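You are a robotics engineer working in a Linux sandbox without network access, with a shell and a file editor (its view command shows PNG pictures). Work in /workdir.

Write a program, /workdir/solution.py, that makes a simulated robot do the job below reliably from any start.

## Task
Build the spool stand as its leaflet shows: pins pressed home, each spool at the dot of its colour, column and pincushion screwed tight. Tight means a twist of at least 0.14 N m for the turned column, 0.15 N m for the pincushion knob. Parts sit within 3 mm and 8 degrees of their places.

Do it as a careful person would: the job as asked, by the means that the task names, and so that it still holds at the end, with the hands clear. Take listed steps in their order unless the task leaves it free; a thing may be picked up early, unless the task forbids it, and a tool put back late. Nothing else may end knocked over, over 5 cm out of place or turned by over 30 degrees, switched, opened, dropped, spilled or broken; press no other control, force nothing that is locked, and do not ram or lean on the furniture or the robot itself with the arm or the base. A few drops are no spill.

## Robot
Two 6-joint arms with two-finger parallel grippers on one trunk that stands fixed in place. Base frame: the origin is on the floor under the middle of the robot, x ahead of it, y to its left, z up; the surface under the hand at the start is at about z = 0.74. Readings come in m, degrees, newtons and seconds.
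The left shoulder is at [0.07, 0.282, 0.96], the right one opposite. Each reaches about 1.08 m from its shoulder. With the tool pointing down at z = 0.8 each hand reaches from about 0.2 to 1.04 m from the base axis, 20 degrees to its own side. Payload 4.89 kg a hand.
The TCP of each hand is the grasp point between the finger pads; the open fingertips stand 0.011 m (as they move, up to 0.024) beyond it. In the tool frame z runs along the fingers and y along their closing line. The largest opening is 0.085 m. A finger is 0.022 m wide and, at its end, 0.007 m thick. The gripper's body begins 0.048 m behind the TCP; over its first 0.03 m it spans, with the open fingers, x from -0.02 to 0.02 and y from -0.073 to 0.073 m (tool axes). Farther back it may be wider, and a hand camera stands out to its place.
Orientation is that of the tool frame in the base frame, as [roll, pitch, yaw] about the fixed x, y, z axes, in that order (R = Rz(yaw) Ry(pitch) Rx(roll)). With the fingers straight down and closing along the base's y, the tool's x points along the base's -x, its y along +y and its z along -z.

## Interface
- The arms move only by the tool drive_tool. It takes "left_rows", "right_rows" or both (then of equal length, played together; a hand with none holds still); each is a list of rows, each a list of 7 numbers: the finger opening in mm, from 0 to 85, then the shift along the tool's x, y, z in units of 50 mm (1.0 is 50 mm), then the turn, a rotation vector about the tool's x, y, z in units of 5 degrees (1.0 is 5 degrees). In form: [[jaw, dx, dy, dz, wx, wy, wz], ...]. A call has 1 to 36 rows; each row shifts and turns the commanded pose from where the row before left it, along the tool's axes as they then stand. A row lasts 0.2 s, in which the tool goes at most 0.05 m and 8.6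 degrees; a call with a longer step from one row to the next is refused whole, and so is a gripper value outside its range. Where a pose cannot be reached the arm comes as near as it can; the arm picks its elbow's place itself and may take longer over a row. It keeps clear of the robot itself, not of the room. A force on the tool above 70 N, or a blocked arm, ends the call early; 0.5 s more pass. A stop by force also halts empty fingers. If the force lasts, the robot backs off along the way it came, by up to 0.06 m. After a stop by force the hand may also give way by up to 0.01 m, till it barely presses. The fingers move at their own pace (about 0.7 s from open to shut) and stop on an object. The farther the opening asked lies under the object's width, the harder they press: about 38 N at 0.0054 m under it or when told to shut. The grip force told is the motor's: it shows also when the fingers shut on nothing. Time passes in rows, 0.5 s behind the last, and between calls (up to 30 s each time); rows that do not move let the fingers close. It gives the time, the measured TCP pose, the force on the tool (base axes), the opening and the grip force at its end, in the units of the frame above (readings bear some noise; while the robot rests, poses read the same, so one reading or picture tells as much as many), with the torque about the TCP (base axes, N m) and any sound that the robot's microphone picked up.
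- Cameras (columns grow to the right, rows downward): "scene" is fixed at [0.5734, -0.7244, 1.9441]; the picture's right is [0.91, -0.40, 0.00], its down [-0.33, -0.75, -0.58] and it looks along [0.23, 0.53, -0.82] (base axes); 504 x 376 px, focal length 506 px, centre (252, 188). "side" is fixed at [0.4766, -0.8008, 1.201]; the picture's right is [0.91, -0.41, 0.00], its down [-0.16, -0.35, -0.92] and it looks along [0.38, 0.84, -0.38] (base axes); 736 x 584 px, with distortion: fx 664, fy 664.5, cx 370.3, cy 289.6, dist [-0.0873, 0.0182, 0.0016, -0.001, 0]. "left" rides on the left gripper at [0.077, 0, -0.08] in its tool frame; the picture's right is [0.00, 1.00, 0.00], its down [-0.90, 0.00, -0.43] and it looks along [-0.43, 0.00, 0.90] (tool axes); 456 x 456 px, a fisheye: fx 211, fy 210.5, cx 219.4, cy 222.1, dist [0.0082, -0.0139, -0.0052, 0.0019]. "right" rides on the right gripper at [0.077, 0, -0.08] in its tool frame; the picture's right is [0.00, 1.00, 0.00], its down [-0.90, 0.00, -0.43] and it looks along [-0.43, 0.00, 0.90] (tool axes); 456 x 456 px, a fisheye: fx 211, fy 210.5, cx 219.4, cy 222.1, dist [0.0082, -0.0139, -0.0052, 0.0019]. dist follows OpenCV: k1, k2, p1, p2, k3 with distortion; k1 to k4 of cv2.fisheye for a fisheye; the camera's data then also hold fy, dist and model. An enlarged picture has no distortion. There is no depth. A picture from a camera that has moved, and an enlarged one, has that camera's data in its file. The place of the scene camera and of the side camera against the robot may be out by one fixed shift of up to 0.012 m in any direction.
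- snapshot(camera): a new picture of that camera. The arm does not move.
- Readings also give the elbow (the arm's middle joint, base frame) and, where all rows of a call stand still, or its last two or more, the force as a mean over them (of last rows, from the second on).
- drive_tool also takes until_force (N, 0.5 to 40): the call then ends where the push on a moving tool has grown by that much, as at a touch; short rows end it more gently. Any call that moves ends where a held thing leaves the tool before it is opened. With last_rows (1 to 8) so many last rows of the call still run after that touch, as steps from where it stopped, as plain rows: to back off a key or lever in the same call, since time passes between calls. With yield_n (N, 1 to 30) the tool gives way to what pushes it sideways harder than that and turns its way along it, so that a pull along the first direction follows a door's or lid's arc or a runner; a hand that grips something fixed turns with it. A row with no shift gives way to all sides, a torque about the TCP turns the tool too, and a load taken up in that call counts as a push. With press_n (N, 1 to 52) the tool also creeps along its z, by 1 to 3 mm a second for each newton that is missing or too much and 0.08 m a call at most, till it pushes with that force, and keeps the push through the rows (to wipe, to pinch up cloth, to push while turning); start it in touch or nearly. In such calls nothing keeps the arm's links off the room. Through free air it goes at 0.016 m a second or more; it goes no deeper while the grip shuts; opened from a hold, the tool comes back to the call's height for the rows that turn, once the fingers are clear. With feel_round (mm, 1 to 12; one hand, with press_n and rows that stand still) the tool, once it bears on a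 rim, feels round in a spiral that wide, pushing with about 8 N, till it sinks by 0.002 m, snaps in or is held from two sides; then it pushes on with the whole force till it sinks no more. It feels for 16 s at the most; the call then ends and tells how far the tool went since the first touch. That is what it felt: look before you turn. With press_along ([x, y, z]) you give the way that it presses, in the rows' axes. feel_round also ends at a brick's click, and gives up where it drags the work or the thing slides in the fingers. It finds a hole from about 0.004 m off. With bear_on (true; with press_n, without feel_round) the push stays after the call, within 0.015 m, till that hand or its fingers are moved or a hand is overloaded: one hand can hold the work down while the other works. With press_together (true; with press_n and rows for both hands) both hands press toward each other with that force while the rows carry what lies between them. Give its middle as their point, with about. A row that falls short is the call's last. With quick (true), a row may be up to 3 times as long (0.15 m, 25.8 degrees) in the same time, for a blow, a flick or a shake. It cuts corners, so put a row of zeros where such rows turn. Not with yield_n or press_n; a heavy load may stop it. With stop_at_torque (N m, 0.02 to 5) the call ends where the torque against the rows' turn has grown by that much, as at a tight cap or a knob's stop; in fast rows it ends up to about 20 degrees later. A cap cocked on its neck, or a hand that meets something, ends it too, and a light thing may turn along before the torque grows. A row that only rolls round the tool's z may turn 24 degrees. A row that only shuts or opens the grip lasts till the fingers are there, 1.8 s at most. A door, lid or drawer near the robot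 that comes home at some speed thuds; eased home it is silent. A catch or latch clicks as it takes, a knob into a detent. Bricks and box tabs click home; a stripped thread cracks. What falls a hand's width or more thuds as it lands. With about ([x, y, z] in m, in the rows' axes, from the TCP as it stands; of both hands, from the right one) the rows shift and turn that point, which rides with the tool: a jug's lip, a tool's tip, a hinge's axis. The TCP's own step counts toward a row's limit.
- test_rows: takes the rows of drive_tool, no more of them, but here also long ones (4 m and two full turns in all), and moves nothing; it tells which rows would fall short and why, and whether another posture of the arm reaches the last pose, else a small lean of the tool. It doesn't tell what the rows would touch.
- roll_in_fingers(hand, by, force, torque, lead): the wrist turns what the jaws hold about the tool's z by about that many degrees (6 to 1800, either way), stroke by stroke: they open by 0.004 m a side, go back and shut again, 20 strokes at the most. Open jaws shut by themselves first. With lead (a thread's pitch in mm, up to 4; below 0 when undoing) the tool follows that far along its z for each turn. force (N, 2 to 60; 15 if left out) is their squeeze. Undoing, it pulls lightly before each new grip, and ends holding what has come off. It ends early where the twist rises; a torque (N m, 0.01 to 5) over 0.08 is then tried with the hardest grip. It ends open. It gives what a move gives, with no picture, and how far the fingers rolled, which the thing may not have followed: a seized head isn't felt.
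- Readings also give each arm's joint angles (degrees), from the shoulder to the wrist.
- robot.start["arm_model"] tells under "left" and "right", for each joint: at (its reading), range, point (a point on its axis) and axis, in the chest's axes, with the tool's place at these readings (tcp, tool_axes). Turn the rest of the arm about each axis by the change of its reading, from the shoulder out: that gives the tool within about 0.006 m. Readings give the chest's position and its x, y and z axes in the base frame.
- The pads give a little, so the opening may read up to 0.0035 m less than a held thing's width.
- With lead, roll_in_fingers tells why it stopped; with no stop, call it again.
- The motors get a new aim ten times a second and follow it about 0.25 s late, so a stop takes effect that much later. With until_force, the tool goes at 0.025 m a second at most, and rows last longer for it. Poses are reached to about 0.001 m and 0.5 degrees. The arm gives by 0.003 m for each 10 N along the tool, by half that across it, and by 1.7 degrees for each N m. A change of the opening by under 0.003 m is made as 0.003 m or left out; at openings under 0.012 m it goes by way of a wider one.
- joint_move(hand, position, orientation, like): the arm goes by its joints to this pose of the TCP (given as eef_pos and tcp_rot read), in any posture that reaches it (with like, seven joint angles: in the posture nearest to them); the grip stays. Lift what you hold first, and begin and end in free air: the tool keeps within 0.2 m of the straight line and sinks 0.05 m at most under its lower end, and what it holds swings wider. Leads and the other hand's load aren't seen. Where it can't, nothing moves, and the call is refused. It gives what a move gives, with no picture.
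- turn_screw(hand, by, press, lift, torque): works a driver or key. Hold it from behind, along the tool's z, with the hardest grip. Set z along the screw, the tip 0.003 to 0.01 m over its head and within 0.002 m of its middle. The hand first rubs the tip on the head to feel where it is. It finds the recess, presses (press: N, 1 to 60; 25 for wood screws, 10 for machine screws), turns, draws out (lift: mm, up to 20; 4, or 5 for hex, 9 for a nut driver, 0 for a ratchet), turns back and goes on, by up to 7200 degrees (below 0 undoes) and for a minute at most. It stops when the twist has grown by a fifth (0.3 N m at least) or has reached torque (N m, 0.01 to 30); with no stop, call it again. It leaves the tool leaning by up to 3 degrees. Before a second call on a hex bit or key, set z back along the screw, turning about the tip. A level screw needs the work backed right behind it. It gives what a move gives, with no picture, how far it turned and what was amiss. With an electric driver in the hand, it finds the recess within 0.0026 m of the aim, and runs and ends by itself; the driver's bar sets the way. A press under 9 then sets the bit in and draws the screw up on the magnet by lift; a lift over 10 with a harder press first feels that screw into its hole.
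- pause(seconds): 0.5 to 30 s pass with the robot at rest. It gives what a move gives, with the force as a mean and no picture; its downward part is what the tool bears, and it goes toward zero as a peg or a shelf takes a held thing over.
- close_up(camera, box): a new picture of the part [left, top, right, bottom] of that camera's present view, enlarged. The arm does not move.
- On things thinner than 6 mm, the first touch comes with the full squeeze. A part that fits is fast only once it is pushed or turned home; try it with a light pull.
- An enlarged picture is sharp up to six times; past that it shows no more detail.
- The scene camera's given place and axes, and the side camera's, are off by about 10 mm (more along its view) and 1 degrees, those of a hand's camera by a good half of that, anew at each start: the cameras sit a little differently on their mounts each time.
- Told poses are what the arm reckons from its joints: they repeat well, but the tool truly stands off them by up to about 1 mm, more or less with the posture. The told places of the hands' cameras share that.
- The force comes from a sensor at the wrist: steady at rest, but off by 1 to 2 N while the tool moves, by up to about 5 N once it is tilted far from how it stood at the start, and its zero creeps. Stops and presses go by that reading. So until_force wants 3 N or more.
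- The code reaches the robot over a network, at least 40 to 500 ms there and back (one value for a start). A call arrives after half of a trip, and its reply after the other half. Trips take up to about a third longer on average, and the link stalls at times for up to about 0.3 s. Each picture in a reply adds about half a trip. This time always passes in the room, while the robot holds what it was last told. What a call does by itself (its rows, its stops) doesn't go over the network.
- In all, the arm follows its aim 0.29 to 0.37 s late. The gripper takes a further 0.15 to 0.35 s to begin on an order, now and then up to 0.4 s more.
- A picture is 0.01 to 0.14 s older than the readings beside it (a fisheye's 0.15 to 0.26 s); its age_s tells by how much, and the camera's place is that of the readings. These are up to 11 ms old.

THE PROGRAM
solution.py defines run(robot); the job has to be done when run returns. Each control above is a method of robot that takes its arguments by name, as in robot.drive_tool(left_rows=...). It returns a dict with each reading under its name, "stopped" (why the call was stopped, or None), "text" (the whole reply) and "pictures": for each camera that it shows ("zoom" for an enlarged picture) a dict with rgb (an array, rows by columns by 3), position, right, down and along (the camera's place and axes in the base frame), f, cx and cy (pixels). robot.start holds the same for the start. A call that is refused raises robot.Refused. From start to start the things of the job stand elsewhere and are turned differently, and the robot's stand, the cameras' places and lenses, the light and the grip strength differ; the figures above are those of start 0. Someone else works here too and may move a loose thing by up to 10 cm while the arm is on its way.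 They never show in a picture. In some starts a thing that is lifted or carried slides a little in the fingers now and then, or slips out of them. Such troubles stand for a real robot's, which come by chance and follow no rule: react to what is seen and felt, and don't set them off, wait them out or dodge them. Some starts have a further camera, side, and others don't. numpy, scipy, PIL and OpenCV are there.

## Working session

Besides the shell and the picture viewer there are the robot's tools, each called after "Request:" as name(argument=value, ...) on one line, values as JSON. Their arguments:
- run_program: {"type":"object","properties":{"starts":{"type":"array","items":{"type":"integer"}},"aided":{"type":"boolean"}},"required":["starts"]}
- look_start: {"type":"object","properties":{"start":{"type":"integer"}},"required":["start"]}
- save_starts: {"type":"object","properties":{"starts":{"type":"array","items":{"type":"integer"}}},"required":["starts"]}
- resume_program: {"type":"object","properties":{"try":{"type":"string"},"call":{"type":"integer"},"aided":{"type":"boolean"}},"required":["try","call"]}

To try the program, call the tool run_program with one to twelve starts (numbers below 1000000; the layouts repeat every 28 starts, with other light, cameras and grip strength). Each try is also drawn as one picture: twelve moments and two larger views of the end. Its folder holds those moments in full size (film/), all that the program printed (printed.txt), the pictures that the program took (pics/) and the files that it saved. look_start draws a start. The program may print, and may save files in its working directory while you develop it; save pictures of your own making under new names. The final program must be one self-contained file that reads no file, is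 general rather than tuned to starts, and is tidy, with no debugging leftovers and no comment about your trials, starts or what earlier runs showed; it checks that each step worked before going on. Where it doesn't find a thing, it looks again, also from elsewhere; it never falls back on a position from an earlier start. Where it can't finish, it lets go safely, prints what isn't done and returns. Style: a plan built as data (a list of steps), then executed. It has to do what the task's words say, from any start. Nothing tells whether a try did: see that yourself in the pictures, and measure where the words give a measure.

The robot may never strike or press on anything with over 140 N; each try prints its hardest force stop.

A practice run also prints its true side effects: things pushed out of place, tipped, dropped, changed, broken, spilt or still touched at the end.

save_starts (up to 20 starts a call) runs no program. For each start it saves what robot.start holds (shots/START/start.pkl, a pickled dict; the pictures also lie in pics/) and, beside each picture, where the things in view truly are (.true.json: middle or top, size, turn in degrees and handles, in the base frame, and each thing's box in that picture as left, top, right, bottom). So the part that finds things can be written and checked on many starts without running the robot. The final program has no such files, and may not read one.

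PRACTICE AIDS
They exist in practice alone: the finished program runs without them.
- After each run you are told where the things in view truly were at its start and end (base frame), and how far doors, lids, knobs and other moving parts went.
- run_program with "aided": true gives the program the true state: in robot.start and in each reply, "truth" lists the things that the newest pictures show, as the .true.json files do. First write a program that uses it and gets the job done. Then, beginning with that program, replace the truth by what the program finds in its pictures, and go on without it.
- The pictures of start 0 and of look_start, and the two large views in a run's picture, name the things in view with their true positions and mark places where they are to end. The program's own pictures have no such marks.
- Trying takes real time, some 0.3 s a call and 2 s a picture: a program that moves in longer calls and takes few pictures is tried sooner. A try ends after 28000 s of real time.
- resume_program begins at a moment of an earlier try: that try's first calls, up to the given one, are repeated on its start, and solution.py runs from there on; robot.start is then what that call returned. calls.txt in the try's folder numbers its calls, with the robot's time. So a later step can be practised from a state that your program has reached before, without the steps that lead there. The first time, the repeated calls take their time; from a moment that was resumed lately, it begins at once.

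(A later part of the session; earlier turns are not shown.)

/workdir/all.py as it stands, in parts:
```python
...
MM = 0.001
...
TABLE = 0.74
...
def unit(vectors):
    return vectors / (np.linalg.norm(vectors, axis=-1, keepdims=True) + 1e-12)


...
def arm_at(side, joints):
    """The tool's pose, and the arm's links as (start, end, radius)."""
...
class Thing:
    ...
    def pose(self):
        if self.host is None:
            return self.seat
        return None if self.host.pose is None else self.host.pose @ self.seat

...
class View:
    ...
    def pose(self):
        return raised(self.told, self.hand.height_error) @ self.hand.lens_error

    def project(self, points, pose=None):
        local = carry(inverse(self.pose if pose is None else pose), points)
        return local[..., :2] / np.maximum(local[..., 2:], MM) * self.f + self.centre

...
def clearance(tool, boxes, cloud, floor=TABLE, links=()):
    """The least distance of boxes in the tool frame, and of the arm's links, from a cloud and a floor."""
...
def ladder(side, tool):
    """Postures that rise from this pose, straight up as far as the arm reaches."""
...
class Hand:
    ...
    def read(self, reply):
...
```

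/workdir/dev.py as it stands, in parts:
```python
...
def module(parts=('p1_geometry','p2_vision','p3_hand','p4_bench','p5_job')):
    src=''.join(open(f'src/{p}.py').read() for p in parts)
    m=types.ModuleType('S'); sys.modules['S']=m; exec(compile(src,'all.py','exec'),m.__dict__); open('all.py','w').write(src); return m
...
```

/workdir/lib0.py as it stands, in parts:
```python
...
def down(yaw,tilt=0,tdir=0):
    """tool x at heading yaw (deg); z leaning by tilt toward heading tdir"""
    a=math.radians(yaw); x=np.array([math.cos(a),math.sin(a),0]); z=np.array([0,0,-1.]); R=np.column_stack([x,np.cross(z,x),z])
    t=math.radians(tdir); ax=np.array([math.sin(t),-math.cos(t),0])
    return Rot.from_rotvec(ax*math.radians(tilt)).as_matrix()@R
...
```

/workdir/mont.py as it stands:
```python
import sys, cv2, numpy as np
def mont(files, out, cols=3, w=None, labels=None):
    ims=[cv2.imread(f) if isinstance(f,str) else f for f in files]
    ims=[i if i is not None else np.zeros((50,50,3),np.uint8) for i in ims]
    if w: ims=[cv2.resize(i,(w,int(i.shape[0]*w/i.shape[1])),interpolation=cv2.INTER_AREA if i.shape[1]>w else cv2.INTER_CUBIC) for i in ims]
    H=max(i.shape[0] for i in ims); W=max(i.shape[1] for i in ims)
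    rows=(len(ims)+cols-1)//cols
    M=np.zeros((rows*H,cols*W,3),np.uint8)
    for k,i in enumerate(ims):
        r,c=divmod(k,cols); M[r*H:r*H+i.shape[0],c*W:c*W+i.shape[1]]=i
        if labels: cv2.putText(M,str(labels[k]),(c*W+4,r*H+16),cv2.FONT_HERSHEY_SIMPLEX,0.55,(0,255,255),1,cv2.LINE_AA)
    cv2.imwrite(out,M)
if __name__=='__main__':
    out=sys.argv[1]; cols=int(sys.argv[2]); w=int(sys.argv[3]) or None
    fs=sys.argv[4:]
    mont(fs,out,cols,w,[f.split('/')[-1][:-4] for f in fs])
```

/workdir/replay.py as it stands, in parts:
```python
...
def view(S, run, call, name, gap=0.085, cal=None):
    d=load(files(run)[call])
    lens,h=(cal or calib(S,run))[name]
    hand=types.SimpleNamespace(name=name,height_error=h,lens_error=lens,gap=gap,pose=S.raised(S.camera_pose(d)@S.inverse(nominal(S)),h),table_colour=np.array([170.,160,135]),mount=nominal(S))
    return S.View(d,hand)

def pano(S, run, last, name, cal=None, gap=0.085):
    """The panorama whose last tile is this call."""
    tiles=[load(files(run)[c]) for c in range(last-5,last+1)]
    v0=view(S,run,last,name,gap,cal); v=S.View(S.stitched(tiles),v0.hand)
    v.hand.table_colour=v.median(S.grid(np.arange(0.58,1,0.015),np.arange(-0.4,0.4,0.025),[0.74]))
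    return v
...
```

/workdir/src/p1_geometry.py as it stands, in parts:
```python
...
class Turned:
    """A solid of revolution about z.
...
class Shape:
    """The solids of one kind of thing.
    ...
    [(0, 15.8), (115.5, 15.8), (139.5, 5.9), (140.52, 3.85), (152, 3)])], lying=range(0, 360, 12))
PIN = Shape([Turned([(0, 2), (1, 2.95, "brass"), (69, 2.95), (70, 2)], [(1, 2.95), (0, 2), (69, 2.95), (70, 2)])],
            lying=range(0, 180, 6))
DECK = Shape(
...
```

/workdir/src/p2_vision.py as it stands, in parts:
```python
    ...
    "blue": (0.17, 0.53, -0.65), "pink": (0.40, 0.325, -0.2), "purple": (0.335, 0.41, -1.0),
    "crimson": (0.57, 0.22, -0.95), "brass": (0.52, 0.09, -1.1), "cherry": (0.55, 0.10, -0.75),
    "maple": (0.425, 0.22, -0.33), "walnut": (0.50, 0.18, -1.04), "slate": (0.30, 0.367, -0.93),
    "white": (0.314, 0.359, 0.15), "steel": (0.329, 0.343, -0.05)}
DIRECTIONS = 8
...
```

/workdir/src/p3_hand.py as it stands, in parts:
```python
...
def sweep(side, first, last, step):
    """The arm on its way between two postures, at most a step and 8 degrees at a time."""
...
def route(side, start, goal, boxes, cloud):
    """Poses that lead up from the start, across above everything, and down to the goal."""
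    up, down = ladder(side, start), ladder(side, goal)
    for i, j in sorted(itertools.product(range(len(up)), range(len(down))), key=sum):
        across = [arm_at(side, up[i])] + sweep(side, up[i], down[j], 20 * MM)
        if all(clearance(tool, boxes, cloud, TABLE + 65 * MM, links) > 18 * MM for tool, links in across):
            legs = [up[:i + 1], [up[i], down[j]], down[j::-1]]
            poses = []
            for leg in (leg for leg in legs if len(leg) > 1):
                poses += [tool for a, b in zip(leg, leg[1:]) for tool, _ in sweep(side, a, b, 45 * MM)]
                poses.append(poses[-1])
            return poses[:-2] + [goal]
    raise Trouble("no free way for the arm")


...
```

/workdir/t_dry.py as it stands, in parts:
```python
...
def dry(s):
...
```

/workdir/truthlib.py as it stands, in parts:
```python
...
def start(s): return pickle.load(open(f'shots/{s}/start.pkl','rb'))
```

```bash
cd /workdir && cat src/devlog.py build.sh lg replay.py t_pin.py t_lost.py t_dry.py dev.py
```

```text
# ---------------------------------------------------------------- development logging (not in the final program)
import time as _time, traceback as _tb, pickle as _pickle
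np.set_printoptions(precision=1, suppress=True, linewidth=250)
_log = open("log.txt", "w", buffering=1)
_state = dict(call=0, t=0.0, truth=[], pic=0)
def L(*a): print(f"[{_state['call']} {_state['t']:.0f}s]", *a, file=_log)
class _Robot:
    def __init__(s, r): s.r, s.start, s.Refused = r, r.start, r.Refused
    def __getattr__(s, name):
        def call(**k):
            _state['call'] += 1
            r = getattr(s.r, name)(**k)
            _state['t'] = r.get('t', _state['t'])
            if r.get('truth'): _state['truth'] = r['truth']
            if name == 'drive_tool':
                h = 'left' if 'left_rows' in k else 'right'; rows = k[h + '_rows']
                o = {a: (round(b, 2) if isinstance(b, float) else b) for a, b in k.items() if not a.endswith('rows') and a != 'press_along'}
                extra = {a: b for a, b in r.items() if a not in s.start and a not in ('truth',) and 'allow' not in a and 'mean force' not in a}
                if o or r['stopped'] or extra or len(rows) <= 3:
                    L(f"    {h[0]} n{len(rows)}", o or '', np.array(r[h + '_eef_pos']) * 1000, 'roll', r[h + '_joint angles'][6], 'F', np.array(r[h + '_ft_force']), 'Tz', r[h + '_ft_torque'][2], 'gap', round(r[h + '_finger_gap'] * 1000, 1), 'gf', r[h + '_grip_force'], (r['stopped'] or '')[:130], extra or '')
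            return r
        return call
def _overlay(view, groups, name):
    k = 2 if view.size.max() < 700 else 1
    im = cv2.resize(view.rgb.astype(np.uint8)[:, :, ::-1], None, fx=k, fy=k, interpolation=cv2.INTER_CUBIC)
    for bodies, colour in groups:
        p, _ = view.outline(bodies); p = p[view.unhidden(p, view.fingers)]
        for q in view.project(p):
            x, y = np.round((q + .5) * k - .5).astype(int)
            if 0 <= y < im.shape[0] and 0 <= x < im.shape[1]: im[y:y + k, x:x + k] = colour
    cv2.imwrite(f"v{_state['call']:04d}_{name.replace(' ', '')}.jpg", im, [cv2.IMWRITE_JPEG_QUALITY, 88])
def _truth(thing):
    key = dict(knob='pincushion', pin='spool pin').get(thing.name.split()[0], thing.name.split()[0] + (' quilt' if 'spool' in thing.name else ''))
    if key == 'bobbin': key = 'full bobbin'
    c = [(np.array(t['centre']) - carry(thing.pose, [0, 0, thing.shape.height / 2])) * 1000 for t in _state['truth'] if key in t['name']]
    return f"truth-est {min(c, key=np.linalg.norm)}" if c else ''
def _wrap(owner, name, before=None, after=None):
    f = getattr(owner, name)
    def g(*a, **k):
        memo = before(*a, **k) if before else None
        r = f(*a, **k)
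        if after: after(r, memo, *a, **k)
        return r
    setattr(owner, name, g)
def _after_fit(r, old, bench, view, thing, *a, **k):
    ref = thing.host.pose if isinstance(thing.host, Hand) else np.eye(4)
    d = ref[:3, :3].T @ (thing.middle - carry(old, thing.shape.middle)) * 1000
    w = ref[:3, :3].T @ old[:3, :3] @ rotation_between(old, thing.pose) / DEG
    L(f"  fit {thing.name}{' in hand' * isinstance(thing.host, Hand)} share {r:.2f} moved {d} turned {w} at {thing.middle * 1000}", _truth(thing))
    _overlay(view, [(bodies_of(thing.shape.solids, thing.pose), (255, 255, 0))], 'fit_' + thing.name)
_wrap(Bench, 'fit', lambda b, v, t, *a, **k: t.pose, _after_fit)
_settle = settle
def settle(view, covered, thing, pose, reach, others):
    score, new = _settle(view, covered, thing, pose, reach, others)
    if view.size.max() < 700:
        t = Thing(thing.name, thing.shape); t.put(new)
        L(f"  settle {thing.name} score {score:.2f} moved {(new - pose)[:3, 3] * 1000} at {t.middle * 1000}", _truth(t))
        _overlay(view, [(bodies_of(thing.shape.solids, new), (255, 255, 0))], 'set_' + thing.name)
    return score, new
_wrap(Bench, 'recognise', None, lambda r, m, b, views, t, anew: L(f"  recognise {t.name} {r[0]:.2f}", '' if r[1] is None else f"{carry(r[1], t.shape.middle) * 1000} tipped {tipped(r[1])}"))
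_wrap(Hand, 'panorama', None, lambda v, m, h: cv2.imwrite(f"v{_state['call']:04d}_pano.jpg", v.rgb.astype(np.uint8)[::-1, ::-1, ::-1]))
_wrap(Bench, 'calibrate', None, lambda r, m, b, h: L('calibrated', h.name, h.lens_error[:3, 3] * 1000, rotation_between(np.eye(4), h.lens_error) / DEG * 10, round(h.height_error * 1000, 2), b.things['base'].pose[:3, 3] * 1000))
_HAND = ('height_error', 'lens_error', 'table_colour', 'force_zero', 'torque_zero', 'aim', 'pose', 'opening', 'gap', 'roll', 'mount', 'parked', 'force', 'torque', 'heard', 'arrivals')
def _dump(b, fresh):
    st = dict(step=_state.get('step', 0), fresh=fresh, things={n: (t.host and t.host.name, t.seat, t.fast) for n, t in b.bench.things.items()},
              hands={h.name: dict({k: getattr(h, k) for k in _HAND}, load=h.load and h.load.name, grasp=h.grasp and dict(vars(h.grasp)),
                                  fisheye=dict(f=h.fisheye['f'], cx=h.fisheye['cx'], cy=h.fisheye['cy'], rgb=range(456))) for h in b.bench.hands})
    _pickle.dump(st, open(f"s{_state['call']:04d}.pkl", 'wb'))
def _restore(robot, st):
    b = Builder.__new__(Builder); bench = b.bench = Bench.__new__(Bench); bench.hands = []
    bench.things = {name: Thing(name, shape) for name, shape in THINGS.items()}
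    for name, side in (('left', 1), ('right', -1)):
        h = Hand.__new__(Hand); vars(h).update(st['hands'][name], robot=robot, name=name, side=side)
        h.load, h.grasp = h.load and bench.things[h.load], h.grasp and Grasp(**h.grasp); bench.hands.append(h)
    hosts = dict(bench.things, left=bench.hands[0], right=bench.hands[1])
    for n, (host, seat, fast) in st['things'].items():
        t = bench.things[n]; t.host, t.seat, t.fast = host and hosts[host], seat, fast
    b.calibrated = set(bench.hands)
    return b
_wrap(Builder, 'attempt', lambda b, step, fresh: _state.update(step=[s is step for s in PLAN].index(True)))
_wrap(Builder, 'perform', lambda b, s: (L('STEP', s.part), _dump(b, True)))
_wrap(Builder, 'prepare', lambda b: (L('PREPARE'), _dump(b, False)))
def _probe(r, old, bench, view, thing, *a, **k):
    if isinstance(thing.host, Hand) and a[0] is GRIPPED:
        h = thing.host
        m, share = refine(view, bodies_of(thing.shape.solids, thing.pose), [x for o in bench.others(thing) for x in o.bodies()], a[2], SLID, 10.0)
        L(f"     free: {share:.2f}", h.pose[:3, :3].T @ (carry(m, thing.middle) - thing.middle) * 1000)
_wrap(Bench, 'fit', None, _probe)
_wrap(Builder, 'take', lambda b, m: L(' take', m.thing.name, m.hand.name, 'slant', m.grasp.slant, 'for', m.step.joint, b.bench.seat_of(m.step)[:3, 3] * 1000))
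_wrap(Builder, 'release', lambda b, h, pose, host: L(' release', h.load.name, 'at', pose[:3, 3] * 1000))
def _left(r, m, b, mv):
    if _state.get('left') != _state['call']: L('      left', round(r * 1000, 1))
    _state['left'] = _state['call']
_wrap(Builder, 'left_to_go', None, _left)
_init = Trouble.__init__
def _trouble(s, *a): L('TROUBLE', *a); _init(s, *a)
Trouble.__init__ = _trouble
_run, _RESUME = run, None
def run(robot):
    t = _time.time()
    try:
        if _RESUME:
            st = _pickle.loads(__import__('base64').b64decode(_RESUME[1])); _state['call'] = _RESUME[0]
            b = _restore(_Robot(robot), st)
            for k, step in list(enumerate(PLAN))[st['step']:_RESUME[2]]:
                if not b.attempt(step, fresh=st['fresh'] or k > st['step']): print('Not done', step.part); break
            b.withdraw()
        else: _run(_Robot(robot))
    except Exception: L(_tb.format_exc()); print(_tb.format_exc()[-700:])
    L('END real', round(_time.time() - t))
#!/bin/bash
# build.sh [final] | build.sh resume RUN CALL [last step]
cd /workdir
cat src/p1_geometry.py src/p2_vision.py src/p3_hand.py src/p4_bench.py src/p5_job.py > solution.py
[ "$1" = final ] || cat src/devlog.py >> solution.py
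[ "$1" = resume ] && echo "_RESUME = ($3, '$(base64 -w0 runs/$2/s$(printf %04d $3).pkl)', ${4:-99})" >> solution.py
python -m py_compile solution.py && wc -l solution.py
#!/bin/bash
# lg RUN [from] [to] : compact log
sed -E "s/ +\{'left_mean force.*'right_mean force': \[[^]]*\]\}//; s/stopped in row ([0-9]+) \((left|right) hand\):/STOP\1/; s/the force on the tool changed by as much.*/force/; s/the torque grew.*/torque/; s/ gf [0-9.]+//; s/'//g; s/  +/ /g" runs/$1/log.txt | awk -F'[][ ]' -v a=${2:-0} -v b=${3:-99999} '$2>=a && $2<=b' | cut -c1-${W:-230}
"""Offline access to a run's pictures."""
import re, json, glob, types, numpy as np, cv2, math, functools
def calib(S, run):
    out={}
    for line in open(f'runs/{run}/log.txt'):
        m=re.search(r'calibrated (\w+) \[(.*?)\] \[(.*?)\] (\S+)',line)
        if m:
            t=np.array(m[2].split(),float)/1000; w=np.array(m[3].split(),float)/10*S.DEG
            out[m[1]]=(S.shift(*t)@S.turn(*w), float(m[4])/1000)
    return out
@functools.cache
def files(run):
    calls=[int(l.split()[0]) for l in open(f'runs/{run}/calls.txt') if 'close_up' in l]
    fs=sorted(glob.glob(f'runs/{run}/pics/*zoom.json'),key=lambda f:int(f.split('/')[-1].split('_')[0]))
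    return dict(zip(calls,fs))
def load(f):
    d=json.load(open(f)); d['rgb']=cv2.imread(f[:-5]+'.png')[:,:,::-1].copy(); return d
TILT=math.atan2(0.4316,0.9021)
def nominal(S):
    return S.frame(np.column_stack([[0,1,0],[-math.cos(TILT),0,-math.sin(TILT)],[-math.sin(TILT),0,math.cos(TILT)]]),[0.077,0,-0.0797])
def view(S, run, call, name, gap=0.085, cal=None):
    d=load(files(run)[call])
    lens,h=(cal or calib(S,run))[name]
    hand=types.SimpleNamespace(name=name,height_error=h,lens_error=lens,gap=gap,pose=S.raised(S.camera_pose(d)@S.inverse(nominal(S)),h),table_colour=np.array([170.,160,135]),mount=nominal(S))
    return S.View(d,hand)

def pano(S, run, last, name, cal=None, gap=0.085):
    """The panorama whose last tile is this call."""
    tiles=[load(files(run)[c]) for c in range(last-5,last+1)]
    v0=view(S,run,last,name,gap,cal); v=S.View(S.stitched(tiles),v0.hand)
    v.hand.table_colour=v.median(S.grid(np.arange(0.58,1,0.015),np.arange(-0.4,0.4,0.025),[0.74]))
    return v
def devmodule():
    import os, sys
    src=''.join(open(f'/workdir/src/{p}.py').read() for p in ('p1_geometry','p2_vision','p3_hand','p4_bench','p5_job'))
    m=types.ModuleType('S'); sys.modules['S']=m; exec(compile(src,'all.py','exec'),m.__dict__); open('/workdir/all.py','w').write(src)
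    d=open('/workdir/src/devlog.py').read(); exec(d[d.index('def _restore'):d.index("_wrap(Builder, 'attempt'")],m.__dict__)
    return m
def state(S, run, call):
    import pickle
    return S._restore(None, pickle.load(open(f'runs/{run}/s{call:04d}.pkl','rb')))
def draw(S, v, bodies, screens=(), k=2, gain=1.3, colour=(255,255,0), im=None):
    if im is None: im=cv2.resize(np.clip(v.rgb*gain,0,255).astype(np.uint8)[:,:,::-1],None,fx=k,fy=k,interpolation=cv2.INTER_CUBIC)
    p,_=v.outline(bodies,[*screens,*v.fingers])
    for x,y in np.round((v.project(p)+.5)*k-.5).astype(int):
        if 0<=x<im.shape[1] and 0<=y<im.shape[0]: im[y:y+2,x:x+2]=colour
    return im
from dev import *; import replay, re, truthlib
S=module(); run='010_start20'
tc=replay.pano(S,run,569,'left').hand.table_colour
rack=S.Thing('rack',S.RACK); rack.put(S.shift(.8085,.3948,.74)@S.turn(z=math.radians(4.5)))
ims=[]
for call,mid in((199,(815,315)),(334,(811,355)),(461,(808,395)),(420,(814,315))):
    v=replay.view(S,run,call,'left',0.024); v.hand.table_colour=tc
    p=S.Thing('pin',S.PIN); p.put(S.shift(mid[0]/1000,mid[1]/1000,.746),rack)
    s0,p0=S.match(v,v.covered([]),S.PIN,[p.pose],0.005,S.PIN.grain,rack.bodies())
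    sc,pose=S.settle(v,v.covered([]),p,p.pose,0.005,[rack]); print(call,s0,p0[:3,3]*1000,sc,pose[:3,3]*1000,S.PIN.grain,v.pixel_size(p.middle))
    im=replay.draw(S,v,S.bodies_of(S.PIN.solids,pose),rack.bodies())
    lk=(S.likeness(v.smooth/tc,'brass')*255).astype(np.uint8); lk=cv2.resize(np.dstack([lk]*3),None,fx=2,fy=2)
    ims+=[im[250:750,330:580],lk[250:750,330:580]]
mont(ims,'tmp/m.jpg',8)
from dev import *; import replay, re, truthlib
S=module(); run='010_start20'
b=S.Builder(types.SimpleNamespace(start=truthlib.start(20))); bench=b.bench
for l in open(f'runs/{run}/log.txt'):
    m=re.match(r'\[577 .*recognise (.*?) [\d.]+ \[(.*?)\]',l)
    if m and 'pin ' not in m[1]:
        t=bench.things[m[1]]; c=np.array(m[2].split(),float)/1000; t.put(S.shift(c[0],c[1],.74))
base=bench.things['base']; base.put(base.pose@S.turn(z=S.heading(np.array([651.7-643,76.4-129.5]))))
bench.things['leaflet'].put(None)
for st in S.PLAN[1:4]: t=bench.things[st.part]; t.put(bench.seat_of(st),base); t.fast=True
pin=bench.things['pin 3']; pin.put(None)
for calls in((569,577),(585,593)):
    views=[replay.pano(S,run,c,n) for c,n in zip(calls,('left','right'))]
    t=time.time(); sc,pose=bench.recognise(views,pin,False); print(sc,S.carry(pose,S.PIN.middle),S.tipped(pose),S.heading(pose[:,2])/S.DEG,time.time()-t)
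pin.put(pose)
t=time.time(); m=S.plan_move(bench,pin,[S.PLAN[4]]+S.resting_places(bench,pin)); print(time.time()-t)
print(m and (m.hand.name,m.grasp.slant,m.grasp.pinch,S.carry(m.grasp.tool,m.grasp.pinch),m.step.joint))
# pins in the rack, seen from the hover
for call,mid in((199,(815,315)),(334,(811,355)),(461,(808,395))):
    v=replay.view(S,run,call,'left',0.024); v.hand.table_colour=views[0].hand.table_colour
    rack=bench.things['rack']; rack.put(S.shift(.8085,.3948,.74)@S.turn(z=math.radians(4.5)))
    p=bench.things['pin 5']; p.put(S.shift(mid[0]/1000,mid[1]/1000,.746),rack)
    sc,pose=S.settle(v,v.covered([]),p,p.pose,0.003,[rack]); print(call,sc,pose[:3,3]*1000)
from t_col import *
col=pickle.load(open('tmp/col.pkl','rb')); HEAD=[178,101,185,66,-112,-92,188,26,105,-136,6,168,-120,-150,-108,62]
def fake_bench(s):
    st=truthlib.start(s%28); robot=types.SimpleNamespace(start=st); b=S.Builder(robot); bench=b.bench; cnt={}
    for n,sh,P in true_things(s):
        if n in('pin','bobbin'): cnt[n]=cnt.get(n,0)+1; n=f'{n} {cnt[n]}'
        if n in S.SPOOLS: n+=' spool'
        if n=='column':
            if s%28 in col: P=col[s%28]
            else: c=S.carry(P,sh.middle); P=S.shift(c[0],c[1],.74)@S.turn(z=HEAD[s%28]*DEG)@sh.rests[1][0]
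        if 'pin ' not in n: bench.things[n].put(P)
    if s%28 in leaf: bench.things['leaflet'].put(leaf[s%28])
    return b
try: leaf=pickle.load(open('tmp/leaf.pkl','rb'))
except: leaf={}
def dry(s):
    b=fake_bench(s); bench=b.bench; log=[]
    for h in bench.hands:
        def travel(goal,cloud,h=h):
            boxes=S.gripper_boxes(h.opening)
            if h.load:
                p=S.carry(h.load.seat,h.load.shape.cloud); boxes=np.concatenate([boxes,[[p.min(0),p.max(0)]]])
            S.route(h.side,h.aim,goal,boxes,cloud); h.aim=h.pose=goal
        h.travel=travel
    def relocate(thing,steps):
        m=S.plan_move(bench,thing,steps)
        if m is None: raise S.Trouble('no move '+thing.name)
        h=m.hand; h.opening=m.grasp.opening; thing.put(m.pose)
        bench.fly(h,S.raised(m.pose@m.grasp.tool,S.HOVER)); h.aim=h.pose=m.pose@m.grasp.tool; thing.put(m.pose,h); h.load=thing
        t0=math.degrees(math.acos(min(1,-h.pose[2,2])))*np.sign(h.pose[2,0]+1e-9)
        h.aim=h.pose=S.raised(h.pose,.03)
        bench.fly(h,b.tool_for(m,m.step.lead_in+.035)); h.aim=h.pose=b.tool_for(m,0)
        t1=math.degrees(math.acos(min(1,-h.pose[2,2])))*np.sign(h.pose[2,0]+1e-9)
        thing.put(thing.pose,bench.things.get(m.step.host)); h.load=None; h.aim=h.pose=S.raised(h.pose,S.HOVER)
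        log.append(f"{thing.name[:3]}{h.name[0].upper()}"+(f"{t0:.0f}/{t1:.0f}" if abs(t0)+abs(t1)>1 else '')+('' if m.step.host else f"->({thing.middle[0]:.2f},{thing.middle[1]:.2f}{'' if thing.pose[2,2]>.9 else ' lying'})"))
        return m
    b.relocate=relocate; b.check=lambda hand,step:None
    def take(m): m.hand.load=m.thing; m.hand.aim=m.hand.pose=m.pose@m.grasp.tool; m.thing.put(m.pose,m.hand); log.append(f'slide{m.hand.name[0].upper()}{math.degrees(math.acos(min(1,-m.hand.pose[2,2]))):.0f}({m.step.seat[0,3]:.2f},{m.step.seat[1,3]:.2f})')
    def go(h):
        def f(goal,**k): h.aim=h.pose=goal
        return f
    b.take=take; b.sight=lambda *a:None
    for h in bench.hands: h.go=go(h); h.ease=lambda:None; h.set_opening=lambda o:None; h.force=np.zeros(3)
    t=time.time()
    try:
        for h in bench.hands:
            for tool in bench.calibration_poses(h): bench.fly(h,tool)
        for step in S.PLAN: b.perform(step)
    except S.Trouble as e: log.append('TROUBLE '+str(e))
    print(s,f'{time.time()-t:.0f}s',' '.join(log),flush=True)
if __name__=='__main__':
    for s in [int(a) for a in sys.argv[1:]] or range(28): dry(s)
import pickle, glob, sys, time, types, json, importlib, os
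import numpy as np, cv2, math
from mont import mont
np.set_printoptions(precision=4, suppress=True, linewidth=170)
def module(parts=('p1_geometry','p2_vision','p3_hand','p4_bench','p5_job')):
    src=''.join(open(f'src/{p}.py').read() for p in parts)
    m=types.ModuleType('S'); sys.modules['S']=m; exec(compile(src,'all.py','exec'),m.__dict__); open('all.py','w').write(src); return m
def surveys(S):
    for f in sorted(glob.glob('runs/*/survey.pkl')):
        out,truth,mounts=pickle.load(open(f,'rb'))
        hands={n:types.SimpleNamespace(name=n,height_error=0.0,lens_error=np.eye(4)) for n in('left','right')}
        tiles={'left':[],'right':[]}
        for name,tool,gap,told,f_,centre,rgb in out:
            h=hands[name]; h.pose=tool; h.gap=gap; h.mount=S.inverse(tool)@told
            tiles[name].append((h,dict(rgb=rgb,f=f_,cx=centre[0]+.5,cy=centre[1]+.5,position=told[:3,3],right=told[:3,0],down=told[:3,1],along=told[:3,2])))
        s=int(f.split('/')[1].split('start')[1])
        yield s,tiles
```

```bash
cd /workdir && python t_pin.py
```

```text
199 0.5343191623687744 [813.1641 314.9482 746.    ] 0.4348674714565277 [813.2842 315.2997 745.786 ] 0.0012520391530684361 0.0002525675421235755
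334 0.46275460720062256 [813.6299 359.9307 746.    ] 0.46293458342552185 [813.6057 359.1025 745.9163] 0.0012520391530684361 0.0002526762803345012
461 0.4543902575969696 [810.6492 399.9269 746.    ] 0.42789921164512634 [810.1547 398.3961 745.953 ] 0.0012520391530684361 0.0002524323883563233
420 0.5408921241760254 [811.4017 313.5695 746.    ] 0.4935283958911896 [811.8894 314.2987 745.7892] 0.0012520391530684361 0.00025242189685722354
```

View /workdir/tmp/m.jpg

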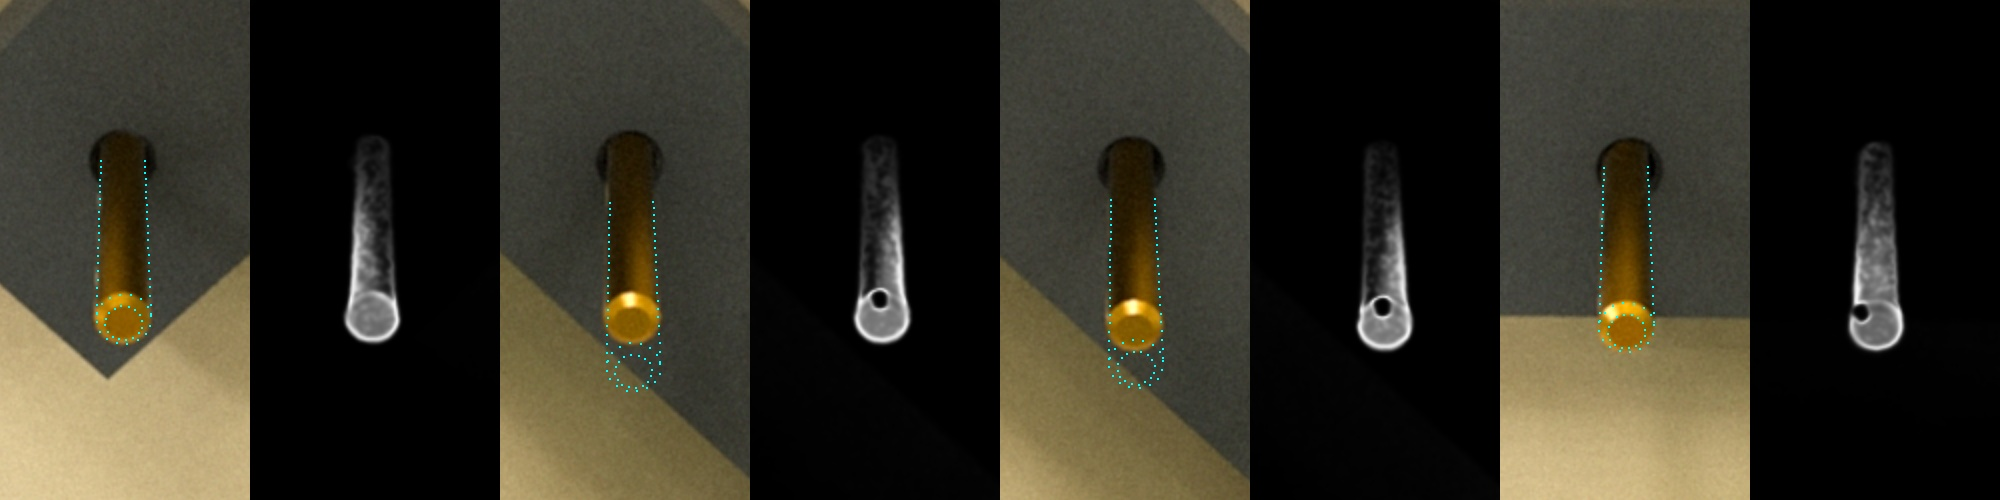

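```bash
cd /workdir && cat > t_pin2.py <<'E'
from dev import *; import replay, re, truthlib
S=module(); run='010_start20'
tc=replay.pano(S,run,569,'left').hand.table_colour; print(tc)
for call,mid in((199,(813.3,315.3)),(334,(811,355)),(420,(811.9,314.3))):
    v=replay.view(S,run,call,'left',0.024)
    eye=v.pose[:3,3]; P=np.array([mid[0]/1000,mid[1]/1000,.746]); d=S.unit((eye-P)*[1,1,0])
    for z in (22,30,40,50,60,66,70):
        pts=P+S.UP*z/1000+(d*0.0029 if z<70 else 0)+np.cross(S.UP,d)*np.array([[-0.002],[0],[0.002]])*(1 if z<70 else .5)
        px=v.project(pts).astype(int); c=v.smooth[px[:,1],px[:,0]]/tc; t=c.sum(1)
        print(call,z,np.round(np.c_[c[:,0]/t,c[:,2]/t,np.log(t/3)],2).tolist())
E
python t_pin2.py; ls runs | tail -30
```

```text
[181.7667 165.8947 133.7568]
199 22 [[0.4699999988079071, 0.14000000059604645, -2.200000047683716], [0.5600000023841858, 0.03999999910593033, -2.4000000953674316], [0.4300000071525574, 0.18000000715255737, -2.2200000286102295]]
199 30 [[0.49000000953674316, 0.12999999523162842, -2.2200000286102295], [0.550000011920929, 0.029999999329447746, -2.309999942779541], [0.44999998807907104, 0.18000000715255737, -2.0]]
199 40 [[0.47999998927116394, 0.11999999731779099, -2.2100000381469727], [0.550000011920929, 0.05000000074505806, -2.069999933242798], [0.4300000071525574, 0.1899999976158142, -1.7699999809265137]]
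199 50 [[0.5199999809265137, 0.07999999821186066, -2.3299999237060547], [0.5699999928474426, 0.029999999329447746, -1.809999942779541], [0.49000000953674316, 0.11999999731779099, -1.649999976158142]]
199 60 [[0.5, 0.10000000149011612, -2.0299999713897705], [0.5699999928474426, 0.019999999552965164, -1.649999976158142], [0.5099999904632568, 0.10000000149011612, -1.3700000047683716]]
199 66 [[0.5099999904632568, 0.10000000149011612, -1.9299999475479126], [0.5799999833106995, 0.009999999776482582, -1.590000033378601], [0.5099999904632568, 0.10000000149011612, -1.3300000429153442]]
199 70 [[0.5799999833106995, 0.0, -1.0700000524520874], [0.5799999833106995, 0.0, -1.0700000524520874], [0.5799999833106995, 0.0, -1.0700000524520874]]
334 22 [[0.5400000214576721, 0.05000000074505806, -2.359999895095825], [0.550000011920929, 0.03999999910593033, -2.369999885559082], [0.38999998569488525, 0.25, -2.009999990463257]]
334 30 [[0.5199999809265137, 0.07999999821186066, -2.2699999809265137], [0.5199999809265137, 0.07999999821186066, -2.200000047683716], [0.3799999952316284, 0.25999999046325684, -2.0199999809265137]]
334 40 [[0.550000011920929, 0.03999999910593033, -2.0399999618530273], [0.550000011920929, 0.03999999910593033, -2.2300000190734863], [0.3799999952316284, 0.2800000011920929, -1.590000033378601]]
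334 50 [[0.5600000023841858, 0.03999999910593033, -1.6299999952316284], [0.5699999928474426, 0.019999999552965164, -2.109999895095825], [0.36000001430511475, 0.30000001192092896, -1.5499999523162842]]
334 60 [[0.5699999928474426, 0.009999999776482582, -1.2899999618530273], [0.5799999833106995, 0.009999999776482582, -2.009999990463257], [0.3799999952316284, 0.2800000011920929, -1.4500000476837158]]
334 66 [[0.5799999833106995, 0.0, -1.159999966621399], [0.49000000953674316, 0.12999999523162842, -1.2100000381469727], [0.4000000059604645, 0.25, -1.2899999618530273]]
334 70 [[0.5699999928474426, 0.0, -1.1200000047683716], [0.5699999928474426, 0.0, -1.1200000047683716], [0.5600000023841858, 0.019999999552965164, -1.0399999618530273]]
420 22 [[0.47999998927116394, 0.12999999523162842, -2.25], [0.5699999928474426, 0.029999999329447746, -2.2799999713897705], [0.4399999976158142, 0.18000000715255737, -2.4000000953674316]]
420 30 [[0.46000000834465027, 0.1599999964237213, -2.0999999046325684], [0.550000011920929, 0.03999999910593033, -2.2100000381469727], [0.4399999976158142, 0.1899999976158142, -1.850000023841858]]
420 40 [[0.5, 0.10999999940395355, -2.0799999237060547], [0.5600000023841858, 0.029999999329447746, -1.9600000381469727], [0.46000000834465027, 0.1599999964237213, -1.899999976158142]]
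420 50 [[0.5299999713897705, 0.05999999865889549, -1.9500000476837158], [0.5799999833106995, 0.0, -1.6299999952316284], [0.46000000834465027, 0.18000000715255737, -1.809999942779541]]
420 60 [[0.5400000214576721, 0.05000000074505806, -1.7699999809265137], [0.5600000023841858, 0.019999999552965164, -1.2400000095367432], [0.5, 0.10999999940395355, -1.399999976158142]]
420 66 [[0.5400000214576721, 0.03999999910593033, -1.7300000190734863], [0.5799999833106995, 0.009999999776482582, -1.1799999475479126], [0.5099999904632568, 0.09000000357627869, -1.2200000286102295]]
420 70 [[0.5799999833106995, 0.009999999776482582, -0.9900000095367432], [0.5899999737739563, 0.0, -1.0], [0.5899999737739563, 0.0, -1.0299999713897705]]
001_start0
004_start0
005_start7
006_start20
007_start20
007_start48
007_start76
008_start1
009_start100
009_start101
009_start102
009_start103
009_start104
009_start105
009_start106
009_start107
009_start108
009_start109
009_start110
009_start111
010_start20
010_start4
010_start8
```

```bash
cd /workdir && python - <<'E'
import re
p='src/p1_geometry.py'; s=open(p).read()
s=s.replace('''PIN = Shape([Turned([(0, 2), (1, 2.95, "brass"), (69, 2.95), (70, 2)], [(1, 2.95), (0, 2), (69, 2.95), (70, 2)])],
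            lying=range(0, 180, 6))''','''PIN = Shape([Turned([(0, 2), (1, 2.95, "brass"), (69, 2.95, "gold"), (70, 2)], [(1, 2.95), (0, 2), (69, 2.95), (70, 2)],
                    face="gold")], lying=range(0, 180, 6))''')
open(p,'w').write(s)
p='src/p2_vision.py'; s=open(p).read()
s=s.replace('''"crimson": (0.57, 0.22, -0.95), "brass": (0.52, 0.09, -1.1), "cherry": (0.55, 0.10, -0.75),
    "maple": (0.425, 0.22, -0.33), "walnut": (0.50, 0.18, -1.04), "slate": (0.30, 0.367, -0.93),
    "white": (0.314, 0.359, 0.15), "steel": (0.329, 0.343, -0.05)}''','''"crimson": (0.57, 0.22, -0.95), "brass": (0.53, 0.07, -1.5), "gold": (0.56, 0.03, -0.85),
    "cherry": (0.55, 0.10, -0.75), "maple": (0.425, 0.22, -0.33), "walnut": (0.50, 0.18, -1.04),
    "slate": (0.30, 0.367, -0.93), "white": (0.314, 0.359, 0.15), "steel": (0.329, 0.343, -0.05)}''')
open(p,'w').write(s)
E
python t_pin.py; python t_lost.py
```

```text
199 0.7165172696113586 [813.1641 314.9482 746.    ] 0.6856212615966797 [813.2842 315.2997 745.786 ] 0.0012520391530684361 0.0002525675421235755
334 0.6830147504806519 [809.1784 354.8134 746.    ] 0.7015916705131531 [809.9518 354.6454 745.8746] 0.0012520391530684361 0.0002526762803345012
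461 0.6671353578567505 [807.1132 393.9923 746.    ] 0.6703289151191711 [807.325  395.023  745.7152] 0.0012520391530684361 0.0002524323883563233
420 0.695726215839386 [811.4017 313.5695 746.    ] 0.7275761961936951 [811.8894 314.2987 745.7892] 0.0012520391530684361 0.00025242189685722354
0.6650688052177429 [0.6319 0.15   0.7669] 90 43.005781145079865 4.086543083190918
0.6093328595161438 [0.6315 0.1531 0.7666] 90 38.44693367302662 1.6810376644134521
0.454409122467041
('left', -30, array([-0.0065,  0.    ,  0.0289]), array([0.   , 0.   , 0.059]), 'press')
199 0.6966532468795776 [813.287  315.2898 745.781 ]
334 0.7106804251670837 [809.9518 354.6454 745.8746]
461 0.6802234053611755 [807.3259 395.0222 745.7125]
```

```bash
cd /workdir && (python t_dry.py 0 4 8 20 > tmp/dry_a.txt 2>&1 & python t_dry.py 24 1 7 > tmp/dry_b.txt 2>&1; wait); cat tmp/dry_a.txt tmp/dry_b.txt
```

```text
0 27s knoR->(0.64,-0.12) slideL0(0.70,0.06) colL->(0.64,-0.24 lying) colL30/-60->(0.61,-0.24) colL pinL-15/-15 pinL-15/-15 pinL-15/-15 pinL-15/-15 pinL-15/-15 redR-15/-15 yelR greR bluR-30/-30 pinR-15/-15 decL-15/-15 knoL bobR bobR-15/-15 thiR-15/-15
4 31s colR45/-45->(0.61,0.12) colR pinL-15/-15 pinL-15/-15 pinL-15/-15 pinL-15/-15 pinL-15/-15 redR-15/-15 yelR-15/-15 greR-15/-15 bluR-15/-15 pinR-15/-15 decL-15/-15 knoR-15/-15->(0.61,0.15) knoR bobR15/15 bobR-15/-15 thiR-15/-15
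8 25s colL-30/60->(0.64,-0.12) colL pinL-15/-15 pinL-15/-15 pinL-15/-15 pinL-15/-15 pinL-15/-15 redR-15/-15 yelR-15/-15 greR-15/-15 bluR-15/-15 pinR-15/-15 decL knoR bobR-15/-15 bobR thiR-15/-15
20 25s slideL0(0.64,0.13) colL pinL-15/-15 pinL-15/-15 pinL-15/-15 pinL-15/-15 pinL-15/-15 redL-15/-15 yelL-15/-15 greL-15/-15 bluL-15/-15 pinR-15/-15 decL-15/-15 knoL bobL-15/-15 bobL-15/-15 thiR
24 27s colL-45/45->(0.61,0.15) colL pinL-15/-15 pinL-15/-15 pinL-15/-15 pinL-15/-15 pinL-15/-15 redR-15/-15 yelR greR-15/-15 bluR-15/-15 pinR-15/-15 decL TROUBLE no free way for the arm
1 35s slideR0(0.73,-0.03) colL-50/45->(0.64,0.12) colL pinL-15/-15 pinL-15/-15 pinL-15/-15 pinL pinL-15/-15 redR-15/-15 yelR-15/-15 greR-15/-15 bluR-15/-15 pinR decL knoR bobR-15/-15 bobR15/15 thiR-15/-15
7 36s colL->(0.64,0.18 lying) colL-45/45->(0.61,0.15) colL pinL pinL-15/-15 pinL-15/-15 pinL-15/-15 pinL-15/-15 redR-15/-15 yelR greR-15/-15 bluR-15/-15 pinR-15/-15 decL-15/-15 knoL-30/-30->(0.61,0.15) knoL bobL-15/-15 bobL-15/-15 thiR15/15
```

```bash
cd /workdir && cat > t_24.py <<'E'
from t_dry import *
orig=S.route
def route(side,start,goal,boxes,cloud):
    try: return orig(side,start,goal,boxes,cloud)
    except S.Trouble:
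        print('side',side,'start',start[:3,3],'goal',goal[:3,3],goal[:3,2])
        for name,P in(('up',start),('down',goal)):
            for j in S.ladder(side,P):
                tool,links=S.arm_at(side,j)
                print(name,np.degrees(j).round(),tool[:3,3],round(S.clearance(tool,boxes,cloud,S.TABLE+.065,links),3),round(S.clearance(tool,boxes,cloud,S.TABLE+.065),3), [round(S.clearance(tool,boxes,cloud,S.TABLE+.065,[l]),3) for l in links])
        raise
S.route=route
dry(24)
E
python t_24.py
```

```text
side -1 start [ 0.42 -0.4   1.1 ] goal [ 1.051  -0.4246  0.8403] [ 0.483   0.1294 -0.866 ]
up [-19. -22.  92.  -0.   0.  19.] [ 0.42 -0.4   1.1 ] 0.088 0.277 [np.float64(0.14), np.float64(0.101), np.float64(0.088), np.float64(0.201), np.float64(0.204)]
up [-19. -22.  86.  -0.   0.  19.] [ 0.42 -0.4   1.14] 0.088 0.317 [np.float64(0.14), np.float64(0.101), np.float64(0.088), np.float64(0.201), np.float64(0.204)]
up [-19. -21.  80.  -0.   0.  19.] [ 0.42 -0.4   1.18] 0.089 0.357 [np.float64(0.14), np.float64(0.102), np.float64(0.089), np.float64(0.201), np.float64(0.204)]
up [-19. -20.  75.  -0.   0.  19.] [ 0.42 -0.4   1.22] 0.09 0.397 [np.float64(0.14), np.float64(0.102), np.float64(0.09), np.float64(0.202), np.float64(0.204)]
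up [-19. -18.  69.  -0.   0.  19.] [ 0.42 -0.4   1.26] 0.088 0.437 [np.float64(0.14), np.float64(0.101), np.float64(0.088), np.float64(0.201), np.float64(0.204)]
up [-19. -16.  64.  -0.   0.  19.] [ 0.42 -0.4   1.3 ] 0.097 0.477 [np.float64(0.14), np.float64(0.109), np.float64(0.097), np.float64(0.206), np.float64(0.204)]
up [-19. -13.  58.  -0.   0.  19.] [ 0.42 -0.4   1.34] 0.124 0.517 [np.float64(0.14), np.float64(0.124), np.float64(0.517), np.float64(0.517), np.float64(0.204)]
up [-19. -10.  52.  -0.   0.  19.] [ 0.42 -0.4   1.38] 0.138 0.557 [np.float64(0.14), np.float64(0.138), np.float64(0.557), np.float64(0.557), np.float64(0.208)]
down [-11.  69. 106.  27.  13.  23.] [ 1.051  -0.4246  0.8403] 0.014 0.014 [np.float64(0.014), np.float64(0.014), np.float64(0.014), np.float64(0.014), np.float64(0.014)]
down [-11.  67. 102.  27.  13.  23.] [ 1.051  -0.4246  0.8803] 0.012 0.022 [0.022, 0.022, np.float64(0.012), 0.022, 0.022]
down [-11.  66.  98.  27.  13.  23.] [ 1.051  -0.4246  0.9203] 0.013 0.028 [0.028, np.float64(0.027), np.float64(0.013), 0.028, 0.028]
down [-11.  65.  93.  27.  13.  23.] [ 1.051  -0.4246  0.9603] 0.014 0.032 [0.032, np.float64(0.029), np.float64(0.014), 0.032, 0.032]
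down [-11.  65.  87.  27.  13.  23.] [ 1.051  -0.4246  1.0003] 0.016 0.045 [0.045, np.float64(0.03), np.float64(0.016), 0.045, 0.045]
down [-11.  62.  84.  27.  13.  23.] [ 1.04   -0.4225  1.0388] 0.014 0.213 [np.float64(0.14), np.float64(0.028), np.float64(0.014), np.float64(0.148), np.float64(0.149)]
down [-11.  59.  81.  27.  13.  23.] [ 1.0272 -0.4199  1.0767] 0.015 0.25 [np.float64(0.14), np.float64(0.03), np.float64(0.015), np.float64(0.149), np.float64(0.15)]
down [-11.  56.  78.  27.  13.  23.] [ 1.0126 -0.417   1.1139] 0.022 0.288 [np.float64(0.14), np.float64(0.035), np.float64(0.022), np.float64(0.152), np.float64(0.153)]
24 31s colL-45/45->(0.61,0.15) colL pinL-15/-15 pinL-15/-15 pinL-15/-15 pinL-15/-15 pinL-15/-15 redR-15/-15 yelR greR-15/-15 bluR-15/-15 pinR-15/-15 decL TROUBLE no free way for the arm
```

```bash
cd /workdir && python - <<'E'
p='src/p3_hand.py'; s=open(p).read()
s=s.replace('''    for i, j in sorted(itertools.product(range(len(up)), range(len(down))), key=sum):
        across = [arm_at(side, up[i])] + sweep(side, up[i], down[j], 20 * MM)
        if all(clearance(tool, boxes, cloud, TABLE + 65 * MM, links) > 18 * MM for tool, links in across):''','''    pairs = sorted(itertools.product(range(len(up)), range(len(down))), key=sum)
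    for margin, (i, j) in itertools.product((18 * MM, 4 * MM), pairs):
        across = [arm_at(side, up[i])] + sweep(side, up[i], down[j], 20 * MM)
        if all(clearance(tool, boxes, cloud, TABLE + 65 * MM, links) > margin for tool, links in across):''')
open(p,'w').write(s)
E
(python t_dry.py 24 2 3 5 6 9 10 11 12 13 14 > tmp/dry_a.txt 2>&1 & python t_dry.py 15 16 17 18 19 21 22 23 25 26 27 > tmp/dry_b.txt 2>&1; wait); cat tmp/dry_a.txt tmp/dry_b.txt | sed 's#-15/-15#~#g'
```

```text
24 38s colL-45/45->(0.61,0.15) colL pinL~ pinL~ pinL~ pinL~ pinL~ redR~ yelR greR~ bluR~ pinR~ decL knoR-30/-30->(0.61,0.15) knoR bobR bobR~ thiR-30/-30
2 38s slideR0(0.74,0.00) colL-30/60->(0.61,-0.12) colL pinL~ pinL~ pinL~ pinL~ pinL~ redR~ yelR greR~ bluR~ pinR~ decL~ knoR~->(0.61,-0.12) knoR bobR bobR~ thiR15/15
3 28s yelR->(0.61,-0.18) slideR0(0.70,-0.06) colL38/-60->(0.76,0.18) colL pinL~ pinL~ pinR~ pinR~ pinR~ redR~ yelR~ greR~ bluR~ pinR~ decL knoL bobR-30/-30 bobR~ thiR~
5 30s colR30/-60->(0.61,-0.12) colR pinL~ pinL~ pinL pinL~ pinL~ redL~ yelL~ greR bluR pinR~ decL-30/-30 knoR bobR~ bobR thiR~
6 28s yelR->(0.61,0.15) slideR15(0.74,0.00) colL-30/60->(0.61,-0.09) colL pinL~ pinL~ pinL pinL~ pinL~ redR~ yelR~ greR~ bluR pinR~ decL knoR bobR15/15 bobR thiR~
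9 37s slideR0(0.70,0.06) colL-45/45->(0.61,0.21) colL pinL~ pinL~ pinL~ pinL~ pinL~ redR~->(0.61,0.21) redL~ yelL~ greR~ bluR~ pinR~ decL knoL bobR~ bobR~ thiR
10 42s colL15/15->(0.64,0.15 lying) colL-45/45->(0.61,0.15) colL pinL pinL~ pinL~ pinL~ pinR~ redR yelR~ greR~ bluR~ pinR~ decL knoR-30/-30->(0.61,-0.15) knoR bobR-30/-30 bobR~ thiR-30/-30->(0.64,0.12) thiR
11 30s yelR->(0.61,0.21) slideR15(0.74,0.00) colL-30/60->(0.61,-0.18) colL pinL pinL~ pinL~ pinL~ pinL~ redR~ yelL~ greL~ bluL~ pinL~ decL~ knoR bobR bobR~ thiR~
12 33s slideL0(0.65,0.12) colL-30/60->(0.67,-0.09) colL pinL~ pinL~ pinL~ pinL~ pinL~ redR~ yelR greL~ bluR~ pinR~ decL~ knoL bobR bobR~ thiR
13 38s knoR->(0.61,-0.24) slideR0(0.72,-0.02) colL-30/60->(0.61,0.06) colL pinL~ pinL pinL~ pinL~ pinL~ redR~ yelR~ greR~ bluR~ pinR~ decL knoL bobR bobR~ thiR
14 21s slideR0(0.72,0.03) colL-45/45->(0.61,0.15) colL pinL~ pinL~ pinL~ pinL~ pinL~ redR~ yelR~ greR~ bluR~ pinR decL knoL bobR-30/-30 bobR thiR~
15 26s slideR0(0.70,0.06) colL38/-60->(0.61,-0.15) colL pinL~ pinL~ pinL~ pinL~ pinL~ redR~ yelR~ greR~ bluL-30/-30 pinL~ decL~ knoL bobL~ bobR~->(0.64,-0.12) bobR thiR
16 33s slideL0(0.74,0.00) colL-30/60->(0.61,0.15) colL pinL~ pinL~ pinL pinL~ pinL~ redR~ yelR~ greR~ bluR~->(0.61,0.12) bluR pinR~ decL-45/-45->(0.61,0.18) decL knoR bobR~ bobR thiR~
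17 34s slideR0(0.74,0.00) colL-30/-30->(0.64,-0.15 lying) colL-30/60->(0.61,-0.15) colL pinL~ pinL~ pinL~ pinL~ pinL redR~ yelR~ greR~ bluR~ pinR decL knoR bobR~ bobR~ thiR
18 27s colL-30/60->(0.61,-0.09) colL pinL~ pinL~ pinL~ pinL~ pinL~ redR yelR~ greR~ bluR-30/-30 pinR~ decL~ knoR bobR~ bobR~ thiR
19 31s slideR0(0.64,0.13) colL30/-60->(0.61,-0.18) colL pinL~ pinL~ pinL~ pinL~ pinL~ redR~ yelR~ greR~ bluR pinR~ decL knoR~->(0.70,-0.06) knoR bobL~ bobR thiR~
21 45s yelR->(0.61,-0.12) slideL0(0.74,0.00) colL->(0.79,0.15 lying) colL-30/60->(0.61,0.12) colL pinL~ pinL~ pinL pinL~ pinL~ redL~ yelL~ greR~ bluR pinR~ decL knoL~->(0.61,-0.12) knoL bobR15/15 bobR thiR~
22 46s slideR0(0.74,0.00) colL32/30->(0.64,0.18 lying) colL-45/45->(0.61,0.15) colL pinL~ pinL pinL~ pinL~ pinL~ redR~ yelR greR bluR~ pinR~ decL knoL-30/-30->(0.61,0.12) knoL bobR~->(0.61,-0.15) bobR bobR~ thiR~
23 38s yelR->(0.61,0.15) slideR15(0.73,0.01) colL50/45->(0.64,0.24 lying) colL-45/45->(0.61,-0.12) colL pinL~ pinL~ pinL pinL~ pinL~ redR~ yelR~ greR bluR pinR-30/-30 decL-45/-45->(0.61,0.18) decL knoR bobR15/15 bobR thiR~
25 35s colL15/15->(0.64,0.15 lying) colL-45/45->(0.61,0.12) colL pinL~ pinL~ pinL~ pinL~ pinR~ redR yelR~ greR~ bluR~ pinR~ decL knoR bobR~ bobR~ thiR
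26 37s slideR15(0.74,0.00) colR-30/60->(0.61,-0.18) colR pinR~ pinR~ pinR~ pinR~ pinR~ redR~ yelR~ greR~ bluR pinR decL knoR~->(0.61,-0.18) knoR bobR~ bobR thiR~
27 28s slideR0(0.72,0.03) colL->(0.64,-0.18 lying) colL-30/60->(0.61,-0.15) colL pinL~ pinL~ pinL~ pinL~ pinL~ redR~ yelR~ greR bluR~ pinR~ decL-30/-30->(0.61,-0.15) decL knoR bobL-30/-30 bobR~ thiR~
```

```bash
cd /workdir && ./build.sh
```

```text
1636 solution.py
```

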